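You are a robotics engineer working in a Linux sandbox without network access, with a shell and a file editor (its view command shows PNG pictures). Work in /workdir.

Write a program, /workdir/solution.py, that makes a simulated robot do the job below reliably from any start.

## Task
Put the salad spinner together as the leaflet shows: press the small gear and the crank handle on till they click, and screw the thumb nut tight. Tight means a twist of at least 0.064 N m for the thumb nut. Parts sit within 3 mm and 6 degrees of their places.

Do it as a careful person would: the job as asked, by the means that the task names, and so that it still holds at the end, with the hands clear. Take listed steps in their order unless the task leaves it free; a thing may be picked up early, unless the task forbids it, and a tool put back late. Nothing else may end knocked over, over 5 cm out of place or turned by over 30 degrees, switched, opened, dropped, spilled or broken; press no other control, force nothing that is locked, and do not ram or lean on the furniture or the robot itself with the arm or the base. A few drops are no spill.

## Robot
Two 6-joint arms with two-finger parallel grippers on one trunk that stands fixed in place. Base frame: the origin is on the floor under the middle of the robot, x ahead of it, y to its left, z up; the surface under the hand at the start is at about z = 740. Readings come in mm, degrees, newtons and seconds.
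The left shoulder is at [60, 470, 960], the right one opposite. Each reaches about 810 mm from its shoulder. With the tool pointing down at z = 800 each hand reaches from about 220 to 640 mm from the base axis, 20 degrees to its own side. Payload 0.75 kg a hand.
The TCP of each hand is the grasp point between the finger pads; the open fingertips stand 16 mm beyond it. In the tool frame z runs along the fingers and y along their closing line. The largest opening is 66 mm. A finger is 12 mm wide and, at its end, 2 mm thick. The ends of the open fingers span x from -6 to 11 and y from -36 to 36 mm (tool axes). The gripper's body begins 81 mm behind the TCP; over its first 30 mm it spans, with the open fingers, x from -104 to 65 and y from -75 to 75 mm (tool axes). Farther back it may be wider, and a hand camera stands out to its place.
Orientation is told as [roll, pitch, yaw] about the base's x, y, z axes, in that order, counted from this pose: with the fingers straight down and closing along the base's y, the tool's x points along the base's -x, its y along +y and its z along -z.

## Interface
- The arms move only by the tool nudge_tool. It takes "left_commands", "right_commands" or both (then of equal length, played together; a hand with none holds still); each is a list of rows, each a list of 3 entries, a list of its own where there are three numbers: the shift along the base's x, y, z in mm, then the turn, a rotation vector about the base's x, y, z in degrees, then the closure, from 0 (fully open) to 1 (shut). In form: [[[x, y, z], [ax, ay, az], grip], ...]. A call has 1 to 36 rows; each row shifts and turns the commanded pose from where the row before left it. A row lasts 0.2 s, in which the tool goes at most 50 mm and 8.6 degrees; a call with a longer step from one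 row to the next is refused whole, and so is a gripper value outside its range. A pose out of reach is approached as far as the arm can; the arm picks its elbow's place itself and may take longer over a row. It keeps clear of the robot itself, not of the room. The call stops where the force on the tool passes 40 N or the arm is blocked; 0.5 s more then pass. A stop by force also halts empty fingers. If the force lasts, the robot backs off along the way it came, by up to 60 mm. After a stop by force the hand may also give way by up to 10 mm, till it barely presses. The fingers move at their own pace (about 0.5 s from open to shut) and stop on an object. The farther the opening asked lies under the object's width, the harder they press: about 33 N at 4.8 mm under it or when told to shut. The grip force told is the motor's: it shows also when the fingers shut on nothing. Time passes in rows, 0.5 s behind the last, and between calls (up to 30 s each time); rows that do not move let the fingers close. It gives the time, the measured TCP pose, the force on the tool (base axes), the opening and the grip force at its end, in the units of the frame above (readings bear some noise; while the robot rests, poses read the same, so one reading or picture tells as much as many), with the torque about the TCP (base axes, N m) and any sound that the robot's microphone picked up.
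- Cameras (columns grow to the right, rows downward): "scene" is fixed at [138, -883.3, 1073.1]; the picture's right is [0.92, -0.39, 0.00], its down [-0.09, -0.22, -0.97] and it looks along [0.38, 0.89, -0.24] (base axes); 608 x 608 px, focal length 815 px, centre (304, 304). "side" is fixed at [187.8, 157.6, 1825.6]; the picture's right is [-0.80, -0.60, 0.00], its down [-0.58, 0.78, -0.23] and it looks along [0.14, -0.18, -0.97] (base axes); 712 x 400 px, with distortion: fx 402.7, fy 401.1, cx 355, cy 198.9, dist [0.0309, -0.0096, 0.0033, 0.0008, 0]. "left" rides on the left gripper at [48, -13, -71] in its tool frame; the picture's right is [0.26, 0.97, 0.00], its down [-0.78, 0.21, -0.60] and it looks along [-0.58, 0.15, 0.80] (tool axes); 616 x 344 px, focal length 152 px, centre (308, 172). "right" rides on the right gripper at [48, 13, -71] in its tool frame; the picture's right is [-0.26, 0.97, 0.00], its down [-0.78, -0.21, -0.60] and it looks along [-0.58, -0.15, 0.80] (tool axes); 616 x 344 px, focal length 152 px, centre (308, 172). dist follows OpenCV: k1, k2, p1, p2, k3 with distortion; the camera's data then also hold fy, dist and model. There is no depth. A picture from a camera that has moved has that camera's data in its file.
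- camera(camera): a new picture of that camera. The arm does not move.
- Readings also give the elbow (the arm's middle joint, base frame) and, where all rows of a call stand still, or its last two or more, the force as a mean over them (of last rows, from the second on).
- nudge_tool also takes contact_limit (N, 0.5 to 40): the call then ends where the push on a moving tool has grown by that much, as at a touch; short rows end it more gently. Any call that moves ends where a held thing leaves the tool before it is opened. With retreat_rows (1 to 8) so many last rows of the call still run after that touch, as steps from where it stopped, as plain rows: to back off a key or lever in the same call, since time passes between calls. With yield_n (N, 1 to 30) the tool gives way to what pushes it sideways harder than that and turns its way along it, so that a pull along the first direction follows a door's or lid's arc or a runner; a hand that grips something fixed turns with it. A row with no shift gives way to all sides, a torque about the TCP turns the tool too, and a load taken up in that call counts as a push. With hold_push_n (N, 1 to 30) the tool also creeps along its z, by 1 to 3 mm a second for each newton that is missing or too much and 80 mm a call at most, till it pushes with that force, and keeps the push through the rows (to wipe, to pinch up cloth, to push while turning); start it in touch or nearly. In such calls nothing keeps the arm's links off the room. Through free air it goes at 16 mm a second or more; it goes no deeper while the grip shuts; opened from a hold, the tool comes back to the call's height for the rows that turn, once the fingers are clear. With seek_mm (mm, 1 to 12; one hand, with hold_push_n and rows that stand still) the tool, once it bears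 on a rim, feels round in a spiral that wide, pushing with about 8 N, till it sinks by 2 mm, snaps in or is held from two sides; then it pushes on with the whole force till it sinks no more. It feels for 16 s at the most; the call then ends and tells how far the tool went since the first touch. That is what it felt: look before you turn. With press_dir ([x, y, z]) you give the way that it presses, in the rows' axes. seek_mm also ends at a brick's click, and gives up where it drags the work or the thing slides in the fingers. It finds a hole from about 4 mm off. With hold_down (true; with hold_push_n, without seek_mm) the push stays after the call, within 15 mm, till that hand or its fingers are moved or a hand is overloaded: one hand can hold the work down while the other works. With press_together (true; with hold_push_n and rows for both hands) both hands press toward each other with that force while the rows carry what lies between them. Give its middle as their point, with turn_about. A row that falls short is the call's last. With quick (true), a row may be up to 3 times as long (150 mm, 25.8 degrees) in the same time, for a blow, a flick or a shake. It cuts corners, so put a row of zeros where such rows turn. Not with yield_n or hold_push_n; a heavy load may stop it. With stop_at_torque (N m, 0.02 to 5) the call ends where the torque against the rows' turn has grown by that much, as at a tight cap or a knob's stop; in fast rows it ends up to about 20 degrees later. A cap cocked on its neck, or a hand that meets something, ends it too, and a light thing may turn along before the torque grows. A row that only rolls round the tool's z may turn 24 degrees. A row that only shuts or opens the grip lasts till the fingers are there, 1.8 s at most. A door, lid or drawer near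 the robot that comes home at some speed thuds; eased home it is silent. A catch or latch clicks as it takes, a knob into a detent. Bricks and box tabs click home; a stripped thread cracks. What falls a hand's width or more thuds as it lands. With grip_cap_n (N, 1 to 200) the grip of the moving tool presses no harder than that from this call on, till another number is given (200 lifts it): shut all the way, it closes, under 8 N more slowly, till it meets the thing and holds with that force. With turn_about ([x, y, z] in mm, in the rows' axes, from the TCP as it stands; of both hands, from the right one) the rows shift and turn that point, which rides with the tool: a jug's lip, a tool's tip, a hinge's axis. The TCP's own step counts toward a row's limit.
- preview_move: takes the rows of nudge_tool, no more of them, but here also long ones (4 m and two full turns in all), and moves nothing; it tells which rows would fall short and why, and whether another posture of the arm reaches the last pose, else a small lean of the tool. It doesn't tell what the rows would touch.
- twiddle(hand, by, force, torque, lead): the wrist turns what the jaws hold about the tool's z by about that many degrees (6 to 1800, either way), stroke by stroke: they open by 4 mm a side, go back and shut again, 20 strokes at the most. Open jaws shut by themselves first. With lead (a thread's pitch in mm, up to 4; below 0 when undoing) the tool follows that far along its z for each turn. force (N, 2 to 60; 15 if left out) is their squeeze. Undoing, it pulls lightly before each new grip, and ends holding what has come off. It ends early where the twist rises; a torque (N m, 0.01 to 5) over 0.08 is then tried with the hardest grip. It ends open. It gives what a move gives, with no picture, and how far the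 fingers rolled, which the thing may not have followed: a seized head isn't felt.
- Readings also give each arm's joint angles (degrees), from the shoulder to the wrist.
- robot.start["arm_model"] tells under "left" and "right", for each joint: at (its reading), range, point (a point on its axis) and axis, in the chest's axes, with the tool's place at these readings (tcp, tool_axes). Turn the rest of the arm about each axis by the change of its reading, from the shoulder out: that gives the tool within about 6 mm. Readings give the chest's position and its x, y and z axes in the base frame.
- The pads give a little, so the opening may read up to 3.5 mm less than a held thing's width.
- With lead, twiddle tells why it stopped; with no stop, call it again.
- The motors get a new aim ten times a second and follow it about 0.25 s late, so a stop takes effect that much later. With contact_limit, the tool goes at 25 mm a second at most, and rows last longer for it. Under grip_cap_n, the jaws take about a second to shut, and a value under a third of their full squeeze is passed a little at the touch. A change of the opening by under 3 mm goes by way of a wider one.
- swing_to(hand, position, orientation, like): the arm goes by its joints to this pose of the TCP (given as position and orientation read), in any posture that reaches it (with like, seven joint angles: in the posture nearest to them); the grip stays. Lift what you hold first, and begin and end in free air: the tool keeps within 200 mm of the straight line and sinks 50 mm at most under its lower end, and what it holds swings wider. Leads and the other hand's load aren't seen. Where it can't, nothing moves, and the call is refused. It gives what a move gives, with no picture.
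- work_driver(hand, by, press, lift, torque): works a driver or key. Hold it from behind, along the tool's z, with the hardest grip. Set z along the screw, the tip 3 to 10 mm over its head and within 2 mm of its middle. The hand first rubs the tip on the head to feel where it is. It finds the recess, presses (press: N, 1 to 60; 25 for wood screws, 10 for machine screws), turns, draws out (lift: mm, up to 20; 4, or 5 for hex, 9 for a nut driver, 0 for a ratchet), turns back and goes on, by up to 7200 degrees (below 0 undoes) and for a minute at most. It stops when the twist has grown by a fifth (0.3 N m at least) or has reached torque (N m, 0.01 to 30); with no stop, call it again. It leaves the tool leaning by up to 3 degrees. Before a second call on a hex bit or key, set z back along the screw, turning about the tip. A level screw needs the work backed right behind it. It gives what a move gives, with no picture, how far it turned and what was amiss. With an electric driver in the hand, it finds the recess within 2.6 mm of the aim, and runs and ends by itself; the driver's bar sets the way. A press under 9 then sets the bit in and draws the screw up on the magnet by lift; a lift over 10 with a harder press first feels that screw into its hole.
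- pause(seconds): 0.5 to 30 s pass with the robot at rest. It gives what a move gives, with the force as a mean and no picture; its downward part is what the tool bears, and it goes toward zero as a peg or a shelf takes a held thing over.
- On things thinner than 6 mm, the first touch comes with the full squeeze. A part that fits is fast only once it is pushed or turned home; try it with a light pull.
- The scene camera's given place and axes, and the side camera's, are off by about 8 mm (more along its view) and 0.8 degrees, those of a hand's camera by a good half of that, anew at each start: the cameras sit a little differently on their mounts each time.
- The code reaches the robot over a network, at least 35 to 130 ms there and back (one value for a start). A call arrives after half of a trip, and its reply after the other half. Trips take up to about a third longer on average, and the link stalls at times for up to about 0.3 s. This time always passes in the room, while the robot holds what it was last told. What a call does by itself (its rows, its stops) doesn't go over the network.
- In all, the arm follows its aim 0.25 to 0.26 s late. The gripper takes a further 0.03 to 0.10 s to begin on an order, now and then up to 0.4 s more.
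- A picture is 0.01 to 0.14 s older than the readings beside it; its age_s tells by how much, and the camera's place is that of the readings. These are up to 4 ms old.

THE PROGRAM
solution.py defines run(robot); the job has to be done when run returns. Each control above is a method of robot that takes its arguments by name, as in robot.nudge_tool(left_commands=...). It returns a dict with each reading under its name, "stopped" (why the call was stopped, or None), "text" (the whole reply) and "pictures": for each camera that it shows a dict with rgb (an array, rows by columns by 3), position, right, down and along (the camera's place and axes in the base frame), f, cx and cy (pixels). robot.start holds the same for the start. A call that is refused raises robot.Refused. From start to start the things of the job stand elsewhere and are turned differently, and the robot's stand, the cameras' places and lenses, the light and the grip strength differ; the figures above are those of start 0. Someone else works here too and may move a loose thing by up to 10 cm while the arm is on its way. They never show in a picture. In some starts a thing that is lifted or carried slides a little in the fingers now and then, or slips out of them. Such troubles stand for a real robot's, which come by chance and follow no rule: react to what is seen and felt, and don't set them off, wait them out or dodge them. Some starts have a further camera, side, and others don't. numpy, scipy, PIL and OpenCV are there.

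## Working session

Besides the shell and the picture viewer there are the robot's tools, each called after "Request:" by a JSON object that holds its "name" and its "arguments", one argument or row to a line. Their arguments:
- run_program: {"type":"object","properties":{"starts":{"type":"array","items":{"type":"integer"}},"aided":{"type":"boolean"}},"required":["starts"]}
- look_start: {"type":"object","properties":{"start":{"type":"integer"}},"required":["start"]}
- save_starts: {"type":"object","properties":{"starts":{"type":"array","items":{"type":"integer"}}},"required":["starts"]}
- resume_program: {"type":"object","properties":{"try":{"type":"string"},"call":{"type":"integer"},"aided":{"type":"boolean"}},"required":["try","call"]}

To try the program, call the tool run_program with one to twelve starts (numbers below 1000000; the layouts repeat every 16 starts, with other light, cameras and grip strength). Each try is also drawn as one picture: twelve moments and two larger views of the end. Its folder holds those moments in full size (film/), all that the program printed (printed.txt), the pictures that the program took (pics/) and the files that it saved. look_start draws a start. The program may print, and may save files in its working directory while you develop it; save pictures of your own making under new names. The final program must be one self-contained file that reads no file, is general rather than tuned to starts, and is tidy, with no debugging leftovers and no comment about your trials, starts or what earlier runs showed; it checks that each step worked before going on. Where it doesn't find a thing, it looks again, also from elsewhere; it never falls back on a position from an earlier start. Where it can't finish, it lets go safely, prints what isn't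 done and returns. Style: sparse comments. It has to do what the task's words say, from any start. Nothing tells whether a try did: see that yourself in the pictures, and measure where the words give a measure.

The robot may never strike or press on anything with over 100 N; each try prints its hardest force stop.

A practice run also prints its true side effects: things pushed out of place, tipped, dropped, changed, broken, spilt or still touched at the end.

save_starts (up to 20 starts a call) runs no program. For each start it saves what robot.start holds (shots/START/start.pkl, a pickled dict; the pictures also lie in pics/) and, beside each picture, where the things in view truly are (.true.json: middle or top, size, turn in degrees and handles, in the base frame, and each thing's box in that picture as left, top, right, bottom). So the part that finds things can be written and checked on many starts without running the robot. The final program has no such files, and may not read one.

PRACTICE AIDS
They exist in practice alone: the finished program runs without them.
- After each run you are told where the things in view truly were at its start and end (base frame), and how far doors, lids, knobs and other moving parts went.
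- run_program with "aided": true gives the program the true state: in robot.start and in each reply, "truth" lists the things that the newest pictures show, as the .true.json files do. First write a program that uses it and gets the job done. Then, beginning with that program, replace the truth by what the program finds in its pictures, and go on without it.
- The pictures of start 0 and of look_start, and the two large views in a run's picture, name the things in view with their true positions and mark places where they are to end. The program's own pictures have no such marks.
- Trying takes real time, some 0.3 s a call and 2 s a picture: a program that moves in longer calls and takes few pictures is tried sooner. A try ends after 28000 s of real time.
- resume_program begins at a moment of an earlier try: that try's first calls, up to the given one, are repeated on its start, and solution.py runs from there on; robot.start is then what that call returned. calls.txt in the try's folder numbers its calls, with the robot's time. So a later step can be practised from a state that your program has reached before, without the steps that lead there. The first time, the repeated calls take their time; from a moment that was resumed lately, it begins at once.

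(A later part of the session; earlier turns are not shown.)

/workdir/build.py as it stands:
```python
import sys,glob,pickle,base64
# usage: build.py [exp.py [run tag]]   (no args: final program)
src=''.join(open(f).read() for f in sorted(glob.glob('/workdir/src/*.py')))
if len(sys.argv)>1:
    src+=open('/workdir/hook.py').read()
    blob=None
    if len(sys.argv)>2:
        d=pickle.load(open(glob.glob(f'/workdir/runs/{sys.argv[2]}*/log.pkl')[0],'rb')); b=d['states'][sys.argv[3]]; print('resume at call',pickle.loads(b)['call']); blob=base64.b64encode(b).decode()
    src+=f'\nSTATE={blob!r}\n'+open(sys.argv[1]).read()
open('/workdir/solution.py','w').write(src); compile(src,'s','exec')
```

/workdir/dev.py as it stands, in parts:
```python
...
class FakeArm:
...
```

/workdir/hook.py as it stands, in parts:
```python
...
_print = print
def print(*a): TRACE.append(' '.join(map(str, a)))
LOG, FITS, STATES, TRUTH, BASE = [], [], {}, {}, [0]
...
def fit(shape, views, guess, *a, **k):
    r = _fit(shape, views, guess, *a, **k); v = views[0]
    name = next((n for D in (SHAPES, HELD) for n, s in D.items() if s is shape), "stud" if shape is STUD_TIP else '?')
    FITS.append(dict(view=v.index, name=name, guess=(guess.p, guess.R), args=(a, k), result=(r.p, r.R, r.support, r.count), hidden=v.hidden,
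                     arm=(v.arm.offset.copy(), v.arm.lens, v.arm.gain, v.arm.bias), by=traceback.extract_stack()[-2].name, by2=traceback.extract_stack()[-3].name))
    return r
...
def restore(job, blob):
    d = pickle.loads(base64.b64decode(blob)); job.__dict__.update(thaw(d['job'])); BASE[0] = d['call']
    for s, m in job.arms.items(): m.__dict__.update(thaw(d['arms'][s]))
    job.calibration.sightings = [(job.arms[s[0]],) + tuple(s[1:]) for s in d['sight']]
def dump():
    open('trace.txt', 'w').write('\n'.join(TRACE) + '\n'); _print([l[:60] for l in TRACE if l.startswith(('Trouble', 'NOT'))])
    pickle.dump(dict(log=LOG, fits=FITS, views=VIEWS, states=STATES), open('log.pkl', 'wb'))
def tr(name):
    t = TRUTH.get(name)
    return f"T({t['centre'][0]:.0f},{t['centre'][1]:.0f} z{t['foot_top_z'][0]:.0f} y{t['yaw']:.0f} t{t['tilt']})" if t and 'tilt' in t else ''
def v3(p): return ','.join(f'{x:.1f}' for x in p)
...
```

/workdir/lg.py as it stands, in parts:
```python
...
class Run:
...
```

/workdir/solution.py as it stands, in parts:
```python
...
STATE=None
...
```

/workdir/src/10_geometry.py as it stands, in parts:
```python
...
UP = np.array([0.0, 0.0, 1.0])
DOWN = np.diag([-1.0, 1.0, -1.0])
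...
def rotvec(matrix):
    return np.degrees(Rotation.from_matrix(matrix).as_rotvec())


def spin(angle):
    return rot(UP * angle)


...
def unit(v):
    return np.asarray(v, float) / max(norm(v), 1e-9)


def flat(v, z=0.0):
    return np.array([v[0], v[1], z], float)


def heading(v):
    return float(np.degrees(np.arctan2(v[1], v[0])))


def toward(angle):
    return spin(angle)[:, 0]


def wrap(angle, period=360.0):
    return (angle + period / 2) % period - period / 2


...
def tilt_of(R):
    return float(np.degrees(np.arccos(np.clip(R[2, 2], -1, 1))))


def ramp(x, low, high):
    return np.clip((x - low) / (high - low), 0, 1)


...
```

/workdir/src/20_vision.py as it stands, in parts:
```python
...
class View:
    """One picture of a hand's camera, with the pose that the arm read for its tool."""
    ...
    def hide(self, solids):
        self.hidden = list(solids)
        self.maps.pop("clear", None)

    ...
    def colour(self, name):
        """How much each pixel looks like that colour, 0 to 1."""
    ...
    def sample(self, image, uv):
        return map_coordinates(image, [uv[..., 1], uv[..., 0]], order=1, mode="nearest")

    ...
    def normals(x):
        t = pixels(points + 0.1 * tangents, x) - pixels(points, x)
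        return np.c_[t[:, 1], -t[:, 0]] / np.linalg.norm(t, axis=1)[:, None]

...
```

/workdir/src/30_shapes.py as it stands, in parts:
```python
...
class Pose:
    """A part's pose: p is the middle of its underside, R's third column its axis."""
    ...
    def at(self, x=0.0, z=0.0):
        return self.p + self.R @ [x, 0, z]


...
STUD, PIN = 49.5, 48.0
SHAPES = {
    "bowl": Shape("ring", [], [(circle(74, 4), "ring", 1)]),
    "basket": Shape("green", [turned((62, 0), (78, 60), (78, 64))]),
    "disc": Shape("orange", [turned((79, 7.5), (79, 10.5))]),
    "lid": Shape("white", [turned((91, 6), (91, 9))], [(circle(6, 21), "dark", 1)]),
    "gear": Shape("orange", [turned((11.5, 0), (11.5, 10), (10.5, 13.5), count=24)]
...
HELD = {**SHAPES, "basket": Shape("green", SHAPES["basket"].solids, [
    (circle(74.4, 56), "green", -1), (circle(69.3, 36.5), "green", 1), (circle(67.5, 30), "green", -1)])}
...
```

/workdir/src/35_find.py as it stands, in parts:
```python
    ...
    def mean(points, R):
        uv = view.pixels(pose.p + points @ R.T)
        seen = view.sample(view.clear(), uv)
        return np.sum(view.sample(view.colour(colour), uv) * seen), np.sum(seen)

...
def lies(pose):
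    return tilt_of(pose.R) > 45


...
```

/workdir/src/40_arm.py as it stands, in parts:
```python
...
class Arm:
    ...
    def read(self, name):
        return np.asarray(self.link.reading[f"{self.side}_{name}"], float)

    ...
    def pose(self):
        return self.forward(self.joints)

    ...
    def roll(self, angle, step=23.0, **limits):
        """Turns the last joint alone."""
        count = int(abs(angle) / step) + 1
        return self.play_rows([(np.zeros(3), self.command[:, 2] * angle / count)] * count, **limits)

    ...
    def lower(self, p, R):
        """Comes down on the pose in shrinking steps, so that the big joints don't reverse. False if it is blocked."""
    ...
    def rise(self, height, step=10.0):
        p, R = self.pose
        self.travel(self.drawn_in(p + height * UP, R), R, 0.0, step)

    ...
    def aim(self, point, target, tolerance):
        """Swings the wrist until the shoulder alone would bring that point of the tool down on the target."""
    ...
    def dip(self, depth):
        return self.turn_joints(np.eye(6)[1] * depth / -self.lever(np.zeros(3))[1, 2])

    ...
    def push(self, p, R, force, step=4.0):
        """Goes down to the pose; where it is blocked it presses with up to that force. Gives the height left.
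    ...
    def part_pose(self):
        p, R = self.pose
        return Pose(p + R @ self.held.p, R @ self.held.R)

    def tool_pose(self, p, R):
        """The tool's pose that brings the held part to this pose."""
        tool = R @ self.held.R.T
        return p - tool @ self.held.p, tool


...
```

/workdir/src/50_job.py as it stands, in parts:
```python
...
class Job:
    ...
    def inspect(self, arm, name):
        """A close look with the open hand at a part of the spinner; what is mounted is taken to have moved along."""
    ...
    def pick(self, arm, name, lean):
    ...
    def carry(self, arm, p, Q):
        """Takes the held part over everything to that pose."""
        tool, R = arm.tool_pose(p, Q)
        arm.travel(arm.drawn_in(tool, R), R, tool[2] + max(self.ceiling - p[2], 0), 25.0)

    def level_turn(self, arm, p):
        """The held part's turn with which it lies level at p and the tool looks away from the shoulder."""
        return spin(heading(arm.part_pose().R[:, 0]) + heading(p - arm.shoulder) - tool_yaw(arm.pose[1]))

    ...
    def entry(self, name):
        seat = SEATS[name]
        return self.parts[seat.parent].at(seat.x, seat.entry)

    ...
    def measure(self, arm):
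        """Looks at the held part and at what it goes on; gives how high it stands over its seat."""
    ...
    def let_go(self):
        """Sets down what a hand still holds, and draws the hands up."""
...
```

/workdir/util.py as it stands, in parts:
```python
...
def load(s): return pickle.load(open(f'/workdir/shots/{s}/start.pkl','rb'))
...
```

```bash
cd /workdir && cat > t48.py <<'EOF'
from lg import *
import sys
def tool_yaw(R): return heading(R[:, 1]) - 90
def load_set():
    S=[]
    for d in sorted(glob.glob('runs/03[0-468]*')):
        r=Run.__new__(Run); r.dir=d+'/'; r.d=pickle.load(open(r.dir+'log.pkl','rb')); r.fits=r.d['fits']; r.log=r.d['log']
        for a,b in zip(r.fits,r.fits[1:]+[None]):
            if a['name']=='handle' and a['by']=='measure_held':
                b=next((f for f in r.fits if f['view']==a['view'] and f['name']=='wheel' and f['by']=='measure'),None)
                w=r.d['views'][a['view']]; T=w['truth']
                if b and T['handle']['tilt']<8 and T['handle']['foot_top_z'][0]>T['wheel']['foot_top_z'][0]+38: S.append((d[5:],a,b,w))
    return S
def mk(f,w):
    a=FakeArm(w['side']); a.offset,a.lens,a.gain,a.bias=f['arm']
    pic=dict(w['picture']); pic['rgb']=cv2.imdecode(pic['png'],1); v=View(a,pic,w['width']); v.truth=w['truth']; return v
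def errors(v,h,wh):
    T=v.truth; w=T['wheel']; ax=(np.array(T['nut']['centre'][:2])+np.array(w['centre'][:2])-9.9*toward(w['yaw'])[:2])/2
    pin=np.r_[ax+48*toward(w['yaw'])[:2],w['foot_top_z'][0]+37]; hb=np.r_[T['handle']['centre'][:2],T['handle']['centre'][2]-15]
    est=h.at(0,15)-15*UP-wh.at(PIN,37); e=est-(hb-pin); B=spin(tool_yaw(v.R))@DOWN
    return np.r_[e@B[:,0],e@B[:,1],e[2],wrap(heading(wh.R[:,0])-w['yaw']),h.p[2]-hb[2],wh.p[2]-w['foot_top_z'][0]]
if __name__=='__main__':
    S=load_set(); pickle.dump(S,open('handle_set2.pkl','wb')); E=[]
    for tag,a,b,w in S:
        v=mk(a,w)
        h=fit(HELD['handle'],[v],Pose(v.p+v.R@[3.2,0,27.0]),(3,2,1.5),(3,1,3),(1.0,1.5),0.01,spin(tool_yaw(v.R)))
        e=errors(v,h,Pose(*b['result'][:2])); E.append(e); print(tag,w['call'],e,'s%.2f/%d'%b['result'][2:],'h%.2f'%h.support, 'hgt %.0f'%(h.p[2]-b['result'][0][2]-37))
    E=np.array(E); print(E.mean(0),E.std(0))
EOF
python3 t48.py
```

```text
030_start27 362 [ 0.61  0.09  2.97 -0.56  2.5  -0.48] s0.89/58 h0.82 hgt 34
030_start27 366 [ 0.55  0.28  3.56 -0.23  2.68 -0.43] s0.68/52 h0.97 hgt 8
031_start17 431 [-0.17  0.07  1.72  0.1   1.08 -0.26] s0.73/51 h0.53 hgt 21
031_start17 434 [-0.55  0.07  3.71 -0.05  2.29 -0.62] s0.88/66 h0.61 hgt 10
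031_start19 352 [-0.59  0.1   2.88 -0.77  2.34  0.  ] s0.70/54 h0.95 hgt 26
031_start19 357 [-0.42 -0.28  4.11 -0.8   3.4   0.06] s0.33/20 h0.78 hgt 6
031_start19 383 [ 0.23  0.13  2.72 -0.51  2.57  0.08] s0.63/43 h0.92 hgt 24
031_start19 387 [ 0.08 -0.33  4.44 -0.58  4.06  0.18] s0.49/30 h0.95 hgt 8
031_start22 362 [ 0.68  0.14  2.9  -0.22  2.66  0.2 ] s0.73/52 h0.88 hgt 27
031_start22 365 [-0.22 -0.27  4.13 -1.56  3.43 -0.17] s0.40/21 h0.79 hgt 9
031_start28 367 [ 0.52  0.83  2.33 -0.19 -0.74 -2.74] s0.79/50 h0.84 hgt 18
031_start28 370 [ 0.09  0.38  3.02 -0.18 -0.46 -2.9 ] s0.77/57 h1.00 hgt 9
032_start16 401 [ 2.2   1.42  4.28  1.28  2.46 -1.97] s1.00/44 h0.88 hgt 26
032_start16 405 [ 1.31  1.12  3.61  1.35  2.18 -1.46] s0.87/41 h0.88 hgt 9
032_start25 372 [ 0.45 -0.36  3.03 -0.79  1.89 -0.68] s0.79/74 h0.53 hgt 19
032_start25 376 [ 1.62 -0.53  5.02 -0.67  3.74 -0.43] s0.84/76 h0.48 hgt 11
032_start29 380 [ 1.4  -0.35  3.03  0.09  2.92  0.25] s0.90/53 h0.76 hgt 21
032_start29 383 [ 2.8  -0.65  5.55 -0.23  4.77 -0.34] s0.82/47 h0.68 hgt 9
033_start20 362 [ 0.85 -0.3   2.33 -1.53  3.76  1.77] s0.80/40 h0.76 hgt 23
033_start20 366 [-1.18 -0.85  1.32 -1.52  2.36  1.84] s0.73/38 h0.79 hgt 7
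033_start21 399 [ 0.88 -0.11  4.15  1.01  2.95 -1.28] s0.58/18 h0.94 hgt 21
033_start21 403 [-0.78  0.18  3.77  1.51  2.18 -1.57] s0.76/16 h0.94 hgt 7
033_start24 398 [ 0.77  0.24  3.37 -0.22  1.07 -2.04] s0.78/39 h0.72 hgt 22
033_start24 402 [-1.25 -0.07  2.64  0.13 -0.11 -2.03] s0.63/33 h0.73 hgt 8
033_start26 401 [ 1.18  0.75  6.1   0.84  3.45 -2.32] s0.63/31 h0.90 hgt 26
033_start26 404 [ 1.34  0.43  5.48  1.31  2.84 -1.96] s0.72/23 h0.82 hgt 7
033_start30 372 [ 0.54 -0.49  3.92 -0.73  4.4   0.95] s0.85/40 h0.95 hgt 24
033_start30 376 [-0.56 -0.35  3.43 -0.55  3.68  1.05] s0.79/22 h0.86 hgt 6
033_start31 356 [ 1.19  0.92  3.79  0.22  2.4  -1.27] s0.85/47 h0.67 hgt 24
033_start31 360 [-0.6   0.3   2.35  0.06  0.73 -1.13] s0.70/33 h0.82 hgt 7
033_start34 401 [-0.01  0.25  3.19 -1.22  2.26 -0.32] s0.78/38 h0.62 hgt 24
033_start34 405 [-1.3   0.07  1.43 -1.31  0.22 -0.3 ] s0.71/40 h0.71 hgt 8
034_start33 367 [1.23 0.15 3.62 0.33 3.81 0.6 ] s0.82/42 h0.94 hgt 22
034_start33 370 [0.46 0.08 3.56 0.55 3.32 0.36] s0.74/29 h0.91 hgt 7
034_start35 388 [ 0.75  0.67  2.37 -0.    1.8  -0.45] s0.85/44 h0.88 hgt 28
034_start35 392 [-0.49 -0.11  2.95 -0.21  2.11 -0.26] s0.72/29 h0.94 hgt 8
034_start36 404 [ 2.37 -0.44  3.89 -0.45  3.76 -0.1 ] s0.90/28 h0.90 hgt 22
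034_start36 407 [ 2.51 -0.14  4.63 -0.23  4.06 -0.52] s0.85/28 h0.98 hgt 9
034_start37 376 [ 1.81 -0.03  4.54  0.13  3.11 -1.42] s0.82/40 h0.66 hgt 21
034_start37 379 [ 0.45 -0.38  4.04 -0.53  2.8  -0.6 ] s0.86/51 h0.82 hgt 8
034_start39 377 [0.06 0.01 1.4  0.05 1.61 0.85] s0.91/60 h0.86 hgt 23
034_start40 366 [ 0.08  0.06  4.    0.73  0.41 -3.4 ] s0.61/27 h0.70 hgt 23
034_start40 370 [-0.94 -0.25  2.54  0.7  -1.07 -3.15] s0.56/20 h0.77 hgt 7
034_start41 374 [ 2.69  0.75  4.07  0.48  2.44 -1.64] s0.81/56 h0.65 hgt 22
034_start42 404 [ 1.25  0.61  4.35  1.01  2.93 -1.39] s0.89/47 h0.91 hgt 23
034_start42 407 [-0.08  0.27  4.71  1.45  2.56 -1.96] s0.65/22 h0.94 hgt 10
034_start43 365 [-0.53 -0.09  2.58  0.01  2.02 -0.05] s0.76/51 h0.74 hgt 33
034_start43 369 [-0.21  0.39  4.52  0.05  3.67  0.26] s0.85/51 h0.98 hgt 6
034_start56 397 [ 0.94  0.54  3.28  0.91  1.64 -1.47] s0.70/30 h0.69 hgt 21
034_start56 400 [-0.96  0.13  2.6   1.17  0.96 -0.97] s0.76/31 h0.76 hgt 9
034_start58 424 [ 1.28  0.57  5.08  1.19  2.71 -2.19] s0.70/21 h0.94 hgt 25
034_start58 428 [ 0.61  0.67  5.54  1.28  2.91 -2.4 ] s0.67/16 h0.78 hgt 7
036_start44 915 [-0.01  0.19  4.66  0.23  0.74 -3.03] s0.85/55 h0.79 hgt 29
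036_start44 918 [-0.78  1.31  4.42  0.48  0.44 -2.89] s0.41/14 h0.80 hgt 6
036_start48 558 [ 0.83 -0.36  1.55  0.09  2.17  0.84] s0.84/43 h0.68 hgt 26
036_start48 561 [1.68 0.03 4.65 0.57 4.64 0.32] s0.89/47 h0.73 hgt 16
[ 0.48  0.13  3.57  0.06  2.35 -0.8 ] [1.01 0.47 1.11 0.79 1.33 1.25]
```

```bash
cd /workdir; cat > t49.py <<'EOF'
from t48 import *
from multiprocessing import Pool
S=pickle.load(open('handle_set2.pkl','rb'))
def edges2(self, uv, normals, colour, span, floor, gam):
        s = np.arange(-span - 3, span + 3.01, 0.25)
        line = uv[:, None] + s[None, :, None] * normals[:, None]
        slopes = [gaussian_filter1d(self.sample(layer, line), 2.6, axis=1, order=1) * 4 for layer in np.moveaxis(self.rgb, 2, 0)]
        strength = np.sqrt(sum(g ** 2 for g in slopes))
        if gam!=1:
            lin=(self.rgb/128)**gam*128/gam
            st2=np.sqrt(sum((gaussian_filter1d(self.sample(layer, line), 2.6, axis=1, order=1) * 4)**2 for layer in np.moveaxis(lin, 2, 0)))
            strength=st2
        like = gaussian_filter1d(self.sample(self.colour(colour), line), 2, axis=1)
        gate = np.clip(np.roll(like, 7, 1) - np.roll(like, -7, 1), floor, 1)
        peak = (strength >= np.roll(strength, 1, 1)) & (strength > np.roll(strength, -1, 1))
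        score = np.sqrt(np.minimum(strength, 60)) * gate * peak * (1 - 0.35 * (s / (span + 1)) ** 2)
        i, k = np.arange(len(uv)), np.argmax(score[:, 12:-12], 1) + 12
        a, b, c = strength[i, k - 1], strength[i, k], strength[i, k + 1]
        offset = s[k] + 0.25 * np.clip(0.5 * (a - c) / np.minimum(a - 2 * b + c, -1e-6), -1, 1)
        return uv + offset[:, None] * normals, ramp(score[i, k], 0.25, 1.8)
def one(a):
    i,o=a; tag,f,b,w=S[i]; v=mk(f,w)
    if o.get('U'): v.maps['clear']=np.ones(v.rgb.shape[:2],np.float32)
    v.edges=lambda uv,n,c,s: edges2(v,uv,n,c,s,o.get('G',0),o.get('gam',1))
    h=fit(HELD['handle'],[v],Pose(v.p+v.R@[3.2,0,27.0]),(3,2,1.5),(3,1,3),(1.0,o.get('t',1.5)),0.01,spin(tool_yaw(v.R)))
    v.hide(b['hidden']); v.edges=lambda uv,n,c,s: edges2(v,uv,n,c,s,0,o.get('gw',1))
    wh=fit(SHAPES['wheel'],[v],Pose(*b['guess']),*b['args'][0])
    return np.r_[errors(v,h,wh),h.support,wh.support]
if __name__=='__main__':
    with Pool(2) as P:
        for o in eval(sys.argv[1]):
            E=np.array(P.map(one,[(i,o) for i in range(len(S))]))
            k=np.polyfit(E[:,2],E[:,0],1)
            print(o,'mean',E.mean(0),'sd',E.std(0),'x range %.1f %.1f'%(E[:,0].min(),E[:,0].max()),'slope %.2f res %.2f'%(k[0],(E[:,0]-np.polyval(k,E[:,2])).std()))
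EOF
OMP_NUM_THREADS=1 python3 t49.py "[{},{'gam':2.2},{'gw':2.2},{'gam':2.2,'gw':2.2},{'U':1},{'U':1,'G':0.4},{'U':1,'G':0.4,'t':4},{'U':1,'G':0.4,'gam':2.2,'gw':2.2},{'G':0.4}]"; python3 -c "
import pickle
S=pickle.load(open('/workdir/handle_set2.pkl','rb')); print(S[0][3]['truth']['handle'],S[0][3]['truth']['wheel'])"
```

```text
{} mean [ 0.48  0.13  3.57  0.06  2.35 -0.8   0.81  0.75] sd [1.01 0.47 1.11 0.79 1.33 1.25 0.12 0.13] x range -1.3 2.8 slope 0.45 res 0.88
{'gam': 2.2} mean [ 0.2   0.07  3.1   0.06  1.88 -0.8   0.79  0.75] sd [1.01 0.47 1.04 0.79 1.36 1.25 0.13 0.13] x range -1.7 2.5 slope 0.47 res 0.88
{'gw': 2.2} mean [ 0.14  0.02  3.36 -0.03  2.35 -0.53  0.81  0.76] sd [0.89 0.44 1.11 0.74 1.33 1.26 0.12 0.12] x range -1.8 2.2 slope 0.44 res 0.74
{'gam': 2.2, 'gw': 2.2} mean [-0.13 -0.05  2.89 -0.03  1.88 -0.53  0.79  0.76] sd [0.89 0.44 1.05 0.74 1.36 1.26 0.13 0.12] x range -2.2 1.5 slope 0.46 res 0.75
{'U': 1} mean [ 0.2   0.08  2.93  0.06  1.71 -0.8   0.72  0.75] sd [0.9  0.46 0.94 0.79 1.13 1.25 0.12 0.13] x range -1.3 2.4 slope 0.25 res 0.87
{'U': 1, 'G': 0.4} mean [ 0.38  0.07  2.97  0.06  1.75 -0.8   0.83  0.75] sd [1.29 0.49 1.03 0.79 1.24 1.25 0.13 0.13] x range -1.3 5.7 slope 0.32 res 1.25
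{'U': 1, 'G': 0.4, 't': 4} mean [ 0.31  0.06  2.83  0.06  1.61 -0.8   0.83  0.75] sd [1.25 0.47 1.05 0.79 1.26 1.25 0.13 0.13] x range -1.5 5.5 slope 0.26 res 1.22
{'U': 1, 'G': 0.4, 'gam': 2.2, 'gw': 2.2} mean [-0.26 -0.06  2.27 -0.03  1.26 -0.53  0.79  0.76] sd [1.08 0.46 0.91 0.74 1.21 1.26 0.13 0.12] x range -1.9 4.1 slope 0.13 res 1.08
{'G': 0.4} mean [ 0.63  0.15  3.36  0.06  2.14 -0.8   0.91  0.75] sd [1.33 0.5  1.3  0.79 1.49 1.25 0.15 0.13] x range -1.5 6.3 slope 0.15 res 1.31
{'name': 'crank handle', 'centre': [280.0, -89.0, 924.0], 'size': [24.0, 24.0, 30.0], 'yaw': -128.0, 'tilt': 0, 'foot_top_z': [909.0, 939.0]} {'name': 'crank wheel', 'centre': [310.0, -62.0, 859.0], 'size': [95.0, 75.0, 37.0], 'yaw': -141.0, 'tilt': 0, 'foot_top_z': [841.0, 878.0]}
```

```bash
cd /workdir && cat > x14.py <<'EOF'
def run(robot):
    for t in robot.start.get('truth', []): TRUTH[t['name'].split()[-1]] = t
    j=Job(robot)
    if STATE: restore(j,STATE)
    try: go(j)
    except Exception: print(traceback.format_exc()); _print('CRASH')
    dump()
def true_off(arm):
    w=TRUTH['wheel']; ax=(np.array(TRUTH['nut']['centre'][:2])+np.array(w['centre'][:2])-9.9*toward(w['yaw'])[:2])/2
    h=TRUTH['handle']; e=np.r_[np.array(h['centre'][:2])-ax-48*toward(w['yaw'])[:2], h['centre'][2]-15-878]; R=arm.pose[1]
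    return np.array([e@unit(flat(R[:,0])), e@unit(flat(R[:,1])), e[2]]), h['tilt'], w['tilt'], TRUTH['lid']['tilt'], w['foot_top_z']
def tip(arm): return v3(rotvec(arm.held.R @ arm.first.T))
def go(j):
    arm=j.arms['right']; name='handle'
    for dx,dy in OFFS:
        try:
            if not arm.holds:
                j.inspect(arm,'wheel'); j.pick(arm,name,0)
                if lies(j.parts[name]): j.let_go(); j.pick(arm,name,0)
                arm.first=arm.held.R; Q=j.level_turn(arm,j.entry(name)); j.carry(arm,j.entry(name)+25*UP,Q); j.measure(arm)
            arm.lower(*arm.tool_pose(j.entry(name)+8*UP,Q)); j.measure(arm)
            R=arm.pose[1]; o=true_off(arm)[0]
            target=flat(arm.part_pose().p+(dx-o[0])*unit(flat(R[:,0]))+(dy-o[1])*unit(flat(R[:,1])), arm.part_pose().p[2]-o[2])
            arm.aim(arm.held.p,target,0.55)
            print('TRIAL',dx,dy,'aimed',true_off(arm))
            arm.dip(arm.part_pose().p[2]-target[2]+3); print('  dip',true_off(arm),arm.read('ft_force'))
            j.measure(arm); print('  tip',tip(arm))
            p,R=arm.pose; z=target[2]-6+(p[2]-arm.part_pose().p[2])
            arm.push(flat(p,z),R,0.0); print('  push',true_off(arm),arm.read('ft_force'))
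            j.measure(arm); print('  tip',tip(arm))
            arm.rise(20,5.0); j.measure(arm); print('  risen',true_off(arm),'tip',tip(arm))
            if TRUTH['handle']['tilt']>5:
                arm.held=Pose([3,0,27],arm.first); keep=j.measure_held; j.measure_held=lambda a,v: None
                j.let_go(); del j.measure_held; print('  aside',tr(name))
        except Failed as e:
            print('Trouble',e); j.let_go(); print('  aside',tr(name))
OFFS=[(-3,0),(3,0),(-4,0),(4,0),(0,3),(0,-4),(-5,0),(5,0),(-2.5,0),(2.5,0),(-3.5,1.5),(-7,0),(7,0)]
EOF
python3 build.py x14.py 038_start64 9
```

```text
resume at call 435
```

Request:
{"name": "resume_program", "arguments": {
  "try": "038_start64",
  "call": 435,
  "aided": true
}}

```text
start 64: the program ran to its end; ended at 797 s after 257 calls; force stops 0; side effects: none; picture: runs/039_start64/film.png
truly, at the start (base frame, mm): spinner bowl middle [516.0, -26.0, 783.0], turned 6.0 degrees; spinner basket middle [367.0, 336.0, 776.0], turned -89.0 degrees; drive disc middle [521.0, 232.0, 766.0], turned -89.0 degrees; spinner lid middle [497.0, -257.0, 771.0], turned -91.0 degrees; crank wheel middle [304.0, -365.0, 762.0], turned 93.0 degrees; small gear middle [381.0, 18.0, 747.0], turned -8.0 degrees; thumb nut middle [266.0, 21.0, 747.0], turned -18.0 degrees; crank handle middle [389.0, -103.0, 755.0], turned -173.0 degrees; black parts tray middle [434.0, -301.0, 746.0], turned -91.0 degrees; grey parts tray middle [443.0, 286.0, 746.0], turned -89.0 degrees
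truly, at the end (base frame, mm): spinner bowl middle [382.0, -9.0, 783.0], turned -2.0 degrees; spinner basket middle [382.0, -10.0, 781.0], turned -131.0 degrees; drive disc middle [381.0, -11.0, 829.0], turned -129.0 degrees; spinner lid middle [381.0, -11.0, 847.0], turned -137.0 degrees; crank wheel middle [338.0, -52.0, 859.0], turned -134.0 degrees; small gear middle [381.0, -11.0, 849.0], turned 26.0 degrees; thumb nut middle [344.0, -46.0, 870.0], turned -40.0 degrees; crank handle middle [554.0, -409.0, 759.0], turned 145.0 degrees; black parts tray middle [433.0, -301.0, 746.0], turned -91.0 degrees; green napkin middle [447.0, -636.0, 758.0]; blue checked towel middle [727.0, -643.0, 756.0]; grey parts tray middle [443.0, 286.0, 746.0], turned -89.0 degrees
['Trouble the wheel is not where it was']
```

```bash
cd /workdir && grep -v " measure: \| dip: \| push: " runs/039_start64/trace.txt | sed 's/array//g; s/np.float64//g' | cut -c1-200
```

```text
 437 inspect: wheel (340.1,-39.7,839.0 y-141 t0.2 s0.72/152) T(337,-52 z841 y-141 t0)
 446 pick: handle (565.2,-408.2,745.3 y-0 t0.1 s0.98/47) r lean0 q6 1 str513 w22.0 held 1.9,-0.0,26.9 T(568,-412 z769 y145 t1)
TRIAL -3 0 aimed (([-4.09,  0.2 ,  4.  ]), 1, 0, 0, [841.0, 878.0])
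  dip (([-3.23, -0.32, -1.  ]), 0, 1, 0, [840.0, 879.0]) [0.3 0.5 2.4]
  tip -0.5,-0.1,0.0
  push (([-4.08,  0.21, -5.  ]), 6, 8, 6, [836.0, 886.0]) [0.3 1.6 2.6]
  tip -0.5,0.6,0.0
  risen (([ 1.25,  2.22, 13.  ]), 7, 0, 0, [841.0, 878.0]) tip -0.5,0.8,-0.0
 466 free_place: 556.0,-404.0,744.0
  aside T(559,-408 z744 y146 t0)
 480 inspect: wheel (340.0,-39.5,839.2 y-140 t0.2 s0.70/148) T(336,-51 z841 y-141 t0)
 489 pick: handle (556.6,-403.0,745.4 y-0 t0.1 s1.00/49) r lean0 q6 1 str506 w22.2 held 2.8,-0.0,27.0 T(560,-407 z770 y146 t0)
TRIAL 3 0 aimed (([ 1.91, -0.54,  3.  ]), 1, 0, 0, [841.0, 878.0])
  dip (([ 3.71, -0.47, -1.  ]), 2, 2, 0, [839.0, 879.0]) [-1.8 -3.   2.3]
  tip -0.4,0.0,-0.0
  push (([ 2.62,  0.76, -1.  ]), 2, 2, 0, [839.0, 879.0]) [-2.2 -2.6 -1.3]
  tip -0.5,0.0,-0.0
  risen (([ 2.52, -0.34, 18.  ]), 2, 0, 0, [841.0, 878.0]) tip -0.7,0.0,-0.0
TRIAL -4 0 aimed (([-4.17,  0.21,  0.  ]), 1, 0, 0, [840.0, 878.0])
  dip (([-3.22,  0.8 , -2.  ]), 1, 2, 0, [839.0, 879.0]) [-1.1 -2.7  3. ]
  tip -0.9,0.0,-0.0
  push (([-3.66, -0.08, -4.  ]), 4, 6, 4, [837.0, 884.0]) [1.2 1.2 3.3]
  tip -0.8,0.7,-0.0
  risen (([-0.13,  0.75, 13.  ]), 4, 0, 0, [841.0, 878.0]) tip -0.8,0.9,-0.0
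TRIAL 4 0 aimed (([2.95, 0.04, 0.  ]), 4, 0, 0, [841.0, 878.0])
  dip (([ 2.69, -0.39, -1.  ]), 5, 2, 0, [839.0, 879.0]) [-3.6 -6.4  1.8]
  tip -0.7,1.3,-0.0
  push (([ 0.81,  0.7 , -7.  ]), 4, 4, 2, [838.0, 882.0]) [ 2.5  5.5 -1.6]
  tip -0.7,1.5,-0.0
  risen (([ 2.22,  2.16, 11.  ]), 4, 0, 0, [841.0, 878.0]) tip -0.7,1.7,-0.0
TRIAL 0 3 aimed (([ 0.2 ,  0.51, -3.  ]), 3, 2, 0, [839.0, 879.0])
  dip (([ 0.21,  0.51, -3.  ]), 3, 2, 0, [839.0, 879.0]) [-0.6 -2.8  1.5]
  tip -0.6,2.0,-0.0
  push (([ 0.81,  0.7 , -6.  ]), 3, 2, 0, [839.0, 879.0]) [ 0.7  1.9 -1. ]
  tip -0.6,2.1,-0.0
  risen (([-0.56,  0.37, 14.  ]), 3, 0, 0, [841.0, 878.0]) tip -0.6,2.4,-0.0
TRIAL 0 -4 aimed (([ 0.51, -0.24, -2.  ]), 3, 0, 0, [840.0, 878.0])
  dip (([ 0.42,  1.61, -3.  ]), 3, 0, 0, [840.0, 878.0]) [-1.1 -2.4  0.6]
  tip -0.6,2.8,-0.0
  push (([-0.52,  1.01, -5.  ]), 3, 0, 0, [841.0, 878.0]) [-2.2 -4.4 -1.3]
  tip -0.6,3.0,-0.0
  risen (([-2.66, -0.67, 16.  ]), 3, 0, 0, [841.0, 878.0]) tip -0.7,3.1,-0.0
TRIAL -5 0 aimed (([-4.37,  0.43, -1.  ]), 1, 1, 0, [840.0, 878.0])
  dip (([-4.37,  0.43, -2.  ]), 1, 2, 0, [839.0, 879.0]) [-4.6 -5.1  2.7]
  tip -0.8,3.3,-0.0
  push (([-5.75,  0.1 , -2.  ]), 1, 2, 0, [839.0, 879.0]) [-0.9 -1.2  2.3]
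  tip -0.8,3.4,-0.0
  risen (([-7.13, -0.22, 17.  ]), 1, 0, 0, [841.0, 878.0]) tip -0.8,3.6,-0.0
TRIAL 5 0 aimed (([5.06, 0.49, 0.  ]), 3, 0, 0, [840.0, 878.0])
  dip (([ 6.86,  0.56, -1.  ]), 3, 2, 0, [839.0, 879.0]) [-2.8 -3.8  1.8]
  tip -0.7,3.6,-0.0
  push (([ 5.48,  0.26, -2.  ]), 3, 4, 2, [838.0, 882.0]) [3.4 4.5 3.4]
  tip -0.7,3.6,-0.0
  risen (([ 9.09,  0.43, 17.  ]), 4, 0, 0, [841.0, 878.0]) tip -0.7,3.7,-0.0
TRIAL -2.5 0 aimed (([-2.58,  0.45,  0.  ]), 0, 0, 0, [841.0, 878.0])
  dip (([-1.29, -0.32, -2.  ]), 0, 2, 0, [839.0, 879.0]) [-0.7  1.4  5.8]
  tip -0.8,3.7,-0.0
  push (([-0.35,  0.28, -9.  ]), 5, 0, 0, [841.0, 878.0]) [2.2 4.  0.6]
  tip -0.7,4.2,-0.0
  risen (([-2.15,  0.22,  8.  ]), 5, 0, 0, [841.0, 878.0]) tip -0.6,4.5,-0.0
TRIAL 2.5 0 aimed (([-0.34,  0.28, -4.  ]), 7, 3, 2, [839.0, 881.0])
  dip (([-0.09,  0.75, -3.  ]), 7, 3, 2, [840.0, 881.0]) [ 4.8  7.4 -2.4]
  tip -0.5,4.9,-0.0
  push (([ 0.77,  0.23, -3.  ]), 6, 4, 2, [838.0, 882.0]) [1.4 2.8 0. ]
  tip -0.6,5.0,-0.0
  risen (([ 1.29,  1.08, 18.  ]), 6, 0, 0, [841.0, 878.0]) tip -0.5,5.2,-0.0
 615 free_place: 556.0,-404.0,744.0
  aside T(555,-410 z744 y146 t0)
 629 inspect: wheel (340.2,-39.6,838.8 y-133 t0.1 s0.73/156) T(337,-53 z841 y-134 t0)
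 639 pick: handle (552.7,-404.5,745.5 y-0 t0.1 s1.00/48) r lean0 q6 1 str502 w22.4 held 4.3,0.0,28.2 T(555,-411 z769 y146 t0)
TRIAL -3.5 1.5 aimed (([-3.15,  1.51,  0.  ]), 0, 0, 0, [840.0, 878.0])
  dip (([-4.53,  1.2 , -2.  ]), 1, 2, 0, [839.0, 879.0]) [-0.9 -2.5  5.1]
  tip -0.4,0.0,0.0
  push (([-5.37,  1.74, -2.  ]), 3, 3, 1, [838.0, 880.0]) [-1.2 -1.6  1.8]
  tip -0.5,0.7,0.0
  risen (([-4.68,  1.89, 14.  ]), 3, 0, 0, [841.0, 878.0]) tip -0.4,1.1,0.0
TRIAL -7 0 aimed (([-7.39, -0.63, -2.  ]), 1, 2, 0, [839.0, 879.0])
  dip (([-6.44, -0.04, -2.  ]), 2, 2, 0, [839.0, 879.0]) [-3.6 -4.9  1.8]
  tip -0.4,1.7,0.0
  push (([-6.44, -0.04, -2.  ]), 2, 2, 0, [839.0, 879.0]) [-1.6 -2.4 -1.9]
  tip -0.3,2.0,0.0
  risen (([-7.98,  0.32, 19.  ]), 2, 0, 0, [841.0, 878.0]) tip -0.2,2.2,-0.0
TRIAL 7 0 aimed (([ 5.91, -0.06,  1.  ]), 4, 0, 0, [841.0, 878.0])
  dip (([ 5.91, -0.06,  0.  ]), 4, 1, 0, [840.0, 878.0]) [-1.1 -1.2  2.6]
Trouble the wheel is not where it was
 681 free_place: 552.0,-404.0,744.0
  aside T(554,-409 z744 y145 t0)
```

```bash
cd /workdir && cat > t50.py <<'EOF'
from t48 import *
r=Run('039_start64')
first=None; last=-99
for f in r.fits:
    if f['name']=='handle' and f['by']=='<lambda>':
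        w=r.d['views'][f['view']]
        if f['view']==last: continue
        last=f['view']; v=mk(f,w); T=v.truth; B=spin(tool_yaw(v.R))
        b=next((g for g in r.fits if g['view']==f['view'] and g['name']=='wheel' and g['by']=='measure'),None)
        if b is None: continue
        out=''
        g=Pose(v.p+v.R@[3.2,0,27.0])
        for U,t in ((0,1.5),(0,6),(1,1.5),(1,6)):
            v.maps.pop('clear',None)
            if U: v.maps['clear']=np.ones(v.rgb.shape[:2],np.float32)
            h=fit(HELD['handle'],[v],g,(3,2,1.5),(3,1,3),(1.0,t),0.01,B); h=fit(HELD['handle'],[v],h,(3,2,1.5),(3,1,3),(1.0,t),0.01,B)
            hp=v.R.T@(h.p-v.p)
            out+=' | %.1f,%.1f t%4.1f s%.2f'%(hp[0],hp[2],(B.T@rotvec(h.R))[1],h.support)
        v.hide(b['hidden'])
        wh=Pose(*b['guess']); lid0=Pose(flat(wh.p-49.5*toward(T['lid']['yaw']),818.5),spin(T['lid']['yaw']))
        v.hide(b['hidden']+[wh.p+s@wh.R.T for s in SHAPES['wheel'].solids])
        lid=fit(SHAPES['lid'],[v],lid0,(8,4,2,1.5),(4,4,4),4.0)
        print(w['call'],'T h%d w%d l%d z%d'%(T['handle']['tilt'],T['wheel']['tilt'],T['lid']['tilt'],T['handle']['centre'][2]-15-878),out,'lid t%.1f s%.2f/%d'%(tilt_of(lid.R),lid.support,lid.count),'gap %.1f'%(f['result'][0][2]-Pose(*b['result'][:2]).at(PIN,22)[2]))
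EOF
python3 t50.py
```

```text
14 T h0 w0 l0 z22  | 2.3,25.9 t-0.0 s0.94 | 2.3,25.7 t-0.4 s0.94 | 1.9,27.0 t 0.8 s0.85 | 1.6,27.9 t 2.3 s0.85 lid t0.1 s0.87/83 gap 42.6
18 T h0 w0 l0 z4  | 2.3,25.7 t-0.3 s0.94 | 2.4,25.4 t-0.9 s0.94 | 2.0,26.6 t 0.3 s0.88 | 1.9,26.9 t 0.9 s0.87 lid t0.1 s0.90/82 gap 25.3
22 T h0 w1 l0 z-1  | 2.4,25.6 t-0.1 s0.97 | 2.4,25.5 t-0.4 s0.94 | 1.9,26.9 t 0.8 s0.87 | 1.8,27.5 t 1.9 s0.84 lid t0.2 s0.87/78 gap 18.8
28 T h6 w8 l6 z-5  | 5.1,22.8 t 1.3 s0.79 | 4.5,25.3 t 5.4 s0.83 | 2.8,26.0 t 1.8 s0.57 | 4.0,27.1 t 7.7 s0.72 lid t6.5 s0.84/74 gap 16.9
30 T h7 w0 l0 z13  | 5.1,22.6 t 1.2 s0.82 | 4.3,25.7 t 6.0 s0.86 | 2.4,26.2 t 1.8 s0.59 | 4.0,27.0 t 8.0 s0.79 lid t0.4 s0.93/83 gap 36.3
57 T h1 w0 l0 z21  | 2.8,26.3 t-0.1 s0.84 | 2.8,26.2 t-0.3 s0.84 | 2.4,27.3 t 0.6 s0.79 | 2.3,27.9 t 1.7 s0.77 lid t0.3 s0.95/86 gap 39.9
61 T h0 w0 l0 z4  | 2.8,26.3 t-0.0 s0.91 | 2.8,26.3 t-0.1 s0.91 | 2.4,27.5 t 0.6 s0.85 | 2.4,27.7 t 1.5 s0.83 lid t0.1 s0.91/85 gap 24.3
64 T h2 w2 l0 z-1  | 3.0,25.4 t 0.5 s0.78 | 2.7,26.7 t 2.4 s0.75 | 2.6,26.4 t 1.2 s0.69 | 2.2,28.3 t 4.0 s0.68 lid t0.3 s0.90/69 gap 19.9
67 T h2 w2 l0 z-1  | 2.9,25.6 t 0.8 s0.79 | 2.8,26.4 t 2.2 s0.78 | 2.4,26.9 t 1.2 s0.67 | 2.1,28.5 t 4.5 s0.67 lid t0.3 s0.88/72 gap 19.1
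69 T h2 w0 l0 z18  | 3.1,25.2 t 0.9 s0.88 | 2.9,26.1 t 2.0 s0.91 | 2.4,27.1 t 1.8 s0.82 | 2.4,27.8 t 3.7 s0.83 lid t0.5 s0.94/83 gap 36.7
72 T h0 w0 l0 z3  | 2.8,26.3 t 0.1 s0.91 | 2.8,26.4 t 0.2 s0.91 | 2.3,27.8 t 0.9 s0.80 | 2.2,28.3 t 2.1 s0.82 lid t0.2 s0.90/80 gap 22.6
78 T h1 w2 l0 z-2  | 2.7,26.7 t-0.0 s1.00 | 2.7,26.7 t-0.1 s1.00 | 2.4,27.5 t 0.2 s0.86 | 2.2,28.2 t 1.4 s0.85 lid t0.2 s0.88/80 gap 19.0
82 T h4 w6 l4 z-4  | 4.6,24.7 t 1.2 s0.85 | 4.2,26.3 t 3.6 s0.85 | 3.8,26.7 t 2.6 s0.76 | 3.8,27.8 t 5.6 s0.75 lid t4.6 s0.88/78 gap 18.1
84 T h4 w0 l0 z13  | 4.7,24.4 t 1.2 s0.79 | 4.2,26.4 t 4.5 s0.85 | 3.4,26.7 t 2.5 s0.79 | 3.8,27.8 t 6.1 s0.82 lid t0.2 s0.92/85 gap 36.1
88 T h3 w0 l0 z0  | 4.6,24.8 t 1.2 s0.89 | 4.3,26.1 t 2.9 s0.94 | 4.0,26.3 t 2.3 s0.80 | 3.9,27.3 t 4.3 s0.85 lid t0.4 s0.95/83 gap 23.8
92 T h5 w2 l0 z-1  | 4.6,24.1 t 1.1 s0.71 | 4.2,26.1 t 4.3 s0.74 | 2.8,26.9 t 1.8 s0.62 | 3.7,27.8 t 6.4 s0.77 lid t0.2 s0.89/72 gap 21.8
95 T h4 w4 l2 z-7  | 4.6,24.2 t 1.0 s0.71 | 4.1,26.2 t 4.2 s0.76 | 2.4,27.3 t 1.4 s0.65 | 3.7,27.7 t 6.1 s0.78 lid t2.5 s0.78/62 gap 15.2
97 T h4 w0 l0 z11  | 4.7,24.2 t 1.1 s0.86 | 4.2,26.2 t 4.4 s0.88 | 3.0,27.1 t 2.2 s0.72 | 3.7,27.9 t 6.3 s0.82 lid t0.3 s0.89/78 gap 33.9
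100 T h2 w0 l0 z0  | 4.4,25.3 t 1.1 s0.88 | 4.3,26.1 t 2.3 s0.88 | 3.8,26.8 t 2.0 s0.82 | 3.9,27.5 t 3.8 s0.84 lid t0.4 s0.93/79 gap 22.9
108 T h3 w2 l0 z-3  | 4.4,25.2 t 1.0 s0.82 | 4.2,25.9 t 2.2 s0.78 | 3.8,26.6 t 2.0 s0.74 | 3.8,27.5 t 4.2 s0.76 lid t0.1 s0.86/68 gap 23.2
111 T h3 w2 l0 z-6  | 4.2,25.4 t 1.0 s0.82 | 4.1,26.2 t 2.4 s0.83 | 3.8,26.6 t 2.0 s0.74 | 3.7,27.2 t 3.4 s0.72 lid t0.5 s0.87/67 gap 17.7
113 T h3 w0 l0 z14  | 4.3,25.2 t 0.9 s0.91 | 4.2,25.8 t 1.9 s0.91 | 3.7,26.5 t 1.8 s0.84 | 3.7,27.7 t 4.5 s0.88 lid t0.4 s0.92/85 gap 40.6
116 T h1 w0 l0 z0  | 4.2,25.9 t 0.3 s0.94 | 4.1,26.1 t 0.7 s0.94 | 3.8,26.8 t 0.9 s0.84 | 3.7,27.4 t 2.1 s0.85 lid t0.3 s0.83/74 gap 25.6
123 T h3 w0 l0 z-3  | 4.0,26.0 t 0.9 s0.91 | 3.9,26.5 t 1.9 s0.92 | 3.6,27.2 t 2.0 s0.85 | 3.5,28.1 t 4.1 s0.87 lid t0.2 s0.85/72 gap 20.9
126 T h3 w0 l0 z-5  | 4.1,25.9 t 1.0 s0.91 | 4.0,26.5 t 2.0 s0.92 | 3.7,27.0 t 1.9 s0.82 | 3.6,28.1 t 4.4 s0.82 lid t0.5 s0.85/70 gap 19.3
128 T h3 w0 l0 z16  | 4.0,26.2 t 1.0 s1.00 | 3.8,27.1 t 2.7 s1.00 | 3.6,27.4 t 2.2 s0.87 | 3.5,28.1 t 3.9 s0.91 lid t0.3 s0.93/89 gap 38.2
132 T h1 w0 l0 z-1  | 4.1,26.0 t 0.4 s0.88 | 4.1,26.3 t 0.9 s0.91 | 3.8,27.0 t 1.1 s0.82 | 3.7,27.8 t 2.8 s0.82 lid t0.2 s0.87/78 gap 22.6
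137 T h1 w2 l0 z-2  | 4.1,26.1 t 0.2 s0.94 | 4.1,26.2 t 0.4 s0.94 | 3.6,27.3 t 1.2 s0.87 | 3.6,28.1 t 2.9 s0.81 lid t0.1 s0.91/83 gap 21.7
140 T h1 w2 l0 z-2  | 4.3,25.9 t 0.1 s0.94 | 4.2,26.1 t 0.3 s0.97 | 3.9,27.1 t 1.2 s0.88 | 3.8,28.0 t 3.1 s0.85 lid t0.3 s0.90/84 gap 21.4
142 T h1 w0 l0 z17  | 4.4,25.9 t 0.2 s0.83 | 4.4,26.0 t 0.4 s0.83 | 4.1,26.7 t 0.9 s0.71 | 3.8,28.1 t 3.2 s0.72 lid t0.4 s0.95/98 gap 38.9
146 T h1 w0 l0 z0  | 4.3,26.1 t 0.3 s0.97 | 4.2,26.4 t 0.8 s0.97 | 3.9,27.3 t 1.3 s0.87 | 3.8,28.1 t 3.0 s0.82 lid t0.2 s0.89/76 gap 22.6
151 T h3 w2 l0 z-1  | 4.3,25.0 t 0.5 s0.53 | 3.9,26.4 t 2.6 s0.56 | 1.3,28.9 t 0.7 s0.55 | 3.4,28.7 t 6.6 s0.67 lid t0.4 s0.85/60 gap 26.3
155 T h3 w4 l2 z-2  | 4.5,24.8 t 0.6 s0.59 | 4.1,26.3 t 2.9 s0.59 | 3.1,27.0 t 1.2 s0.57 | 3.6,28.1 t 5.5 s0.57 lid t2.3 s0.78/59 gap 24.7
157 T h4 w0 l0 z17  | 4.4,24.9 t 1.1 s0.68 | 4.1,26.4 t 4.0 s0.71 | 2.5,27.6 t 1.3 s0.64 | 3.6,28.2 t 5.9 s0.72 lid t0.4 s0.87/68 gap 40.5
160 T h0 w0 l0 z0  | 4.2,26.1 t 0.2 s1.00 | 4.2,26.2 t 0.4 s1.00 | 3.8,27.3 t 1.1 s0.85 | 3.8,27.8 t 2.5 s0.81 lid t0.3 s0.88/78 gap 22.9
162 T h0 w2 l0 z-2  | 4.2,26.2 t 0.3 s0.91 | 4.2,26.4 t 0.7 s0.94 | 3.9,27.2 t 1.0 s0.82 | 3.8,27.9 t 2.7 s0.79 lid t0.3 s0.87/74 gap 20.9
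165 T h5 w0 l0 z-9  | 6.2,24.1 t 0.9 s0.86 | 5.9,26.0 t 4.6 s0.86 | 4.9,26.4 t 2.0 s0.78 | 5.6,27.3 t 7.1 s0.83 lid t0.3 s0.80/66 gap 15.4
167 T h5 w0 l0 z8  | 6.3,24.0 t 1.1 s0.92 | 5.9,25.9 t 4.6 s0.97 | 5.6,25.7 t 2.5 s0.83 | 5.6,27.6 t 7.5 s0.84 lid t0.5 s0.85/81 gap 32.5
170 T h5 w2 l0 z-3  | 6.4,24.0 t 1.1 s0.92 | 6.0,25.8 t 4.8 s0.95 | 5.5,25.8 t 2.4 s0.81 | 5.7,27.4 t 7.3 s0.87 lid t0.3 s0.84/71 gap 22.6
174 T h7 w2 l0 z-2  | 6.5,23.2 t 1.2 s0.86 | 6.1,25.5 t 5.8 s0.86 | 3.0,27.3 t 0.5 s0.66 | 5.8,27.0 t 8.5 s0.81 lid t2.8 s0.84/76 gap 26.1
177 T h6 w4 l2 z-3  | 6.3,23.8 t 1.1 s0.81 | 5.9,25.9 t 5.0 s0.86 | 2.9,27.8 t 0.5 s0.72 | 5.6,27.5 t 7.9 s0.83 lid t2.6 s0.84/73 gap 22.9
179 T h6 w0 l0 z18  | 6.3,23.7 t 1.4 s0.89 | 6.0,25.7 t 4.8 s0.92 | 4.4,26.4 t 1.6 s0.71 | 5.6,27.3 t 7.7 s0.87 lid t0.2 s0.96/88 gap 41.2
207 T h0 w0 l0 z22  | 3.8,26.2 t-0.2 s0.97 | 3.8,26.1 t-0.4 s0.97 | 3.6,26.8 t 0.3 s0.81 | 3.5,27.1 t 0.8 s0.80 lid t0.2 s0.86/84 gap 43.2
212 T h0 w0 l0 z3  | 3.7,26.5 t 0.1 s0.91 | 3.7,26.6 t 0.3 s0.91 | 3.2,27.9 t 0.5 s0.82 | 3.2,28.0 t 1.2 s0.86 lid t0.0 s0.92/86 gap 22.6
216 T h1 w2 l0 z-2  | 3.9,26.3 t-0.2 s0.83 | 3.9,26.2 t-0.3 s0.83 | 3.7,26.9 t 0.3 s0.75 | 3.6,27.0 t 0.5 s0.75 lid t0.1 s0.85/82 gap 22.1
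219 T h3 w3 l1 z-2  | 5.2,25.3 t 1.2 s0.92 | 5.1,26.0 t 2.3 s0.89 | 4.8,26.3 t 1.8 s0.82 | 4.7,27.3 t 3.7 s0.82 lid t0.8 s0.88/86 gap 18.8
221 T h3 w0 l0 z14  | 5.3,25.1 t 1.1 s1.00 | 5.1,25.9 t 2.2 s1.00 | 4.8,26.3 t 1.7 s0.85 | 4.7,27.2 t 3.3 s0.85 lid t0.1 s0.89/93 gap 35.9
224 T h2 w0 l0 z0  | 5.1,25.7 t 1.3 s0.97 | 4.9,26.6 t 2.7 s0.97 | 4.7,26.8 t 2.1 s0.84 | 4.7,27.6 t 3.9 s0.85 lid t0.2 s0.90/83 gap 22.0
230 T h2 w2 l0 z-2  | 5.0,26.0 t 1.0 s0.94 | 4.9,26.6 t 2.0 s0.95 | 4.7,26.8 t 1.6 s0.82 | 4.6,27.8 t 3.7 s0.84 lid t0.3 s0.94/90 gap 21.0
233 T h2 w2 l0 z-2  | 5.0,26.1 t 1.0 s0.97 | 4.9,26.7 t 2.0 s0.97 | 4.7,27.0 t 1.5 s0.79 | 4.6,27.9 t 3.6 s0.82 lid t0.3 s0.89/87 gap 21.0
235 T h2 w0 l0 z19  | 4.9,26.3 t 1.1 s0.86 | 4.8,27.0 t 2.2 s0.89 | 4.6,27.3 t 1.8 s0.79 | 4.5,28.0 t 3.1 s0.78 lid t0.1 s0.93/96 gap 41.1
239 T h1 w0 l0 z1  | 5.1,25.8 t 0.7 s0.97 | 5.1,26.0 t 1.2 s0.97 | 4.8,26.7 t 1.3 s0.87 | 4.6,27.7 t 3.0 s0.88 lid t0.2 s0.91/83 gap 22.5
245 T h4 w1 l0 z0  | 4.8,25.1 t 0.6 s0.54 | 4.8,26.5 t 4.0 s0.54 | 2.5,28.0 t 0.5 s0.57 | 4.3,27.8 t 5.1 s0.61 lid t0.3 s0.90/66 gap 22.5
```

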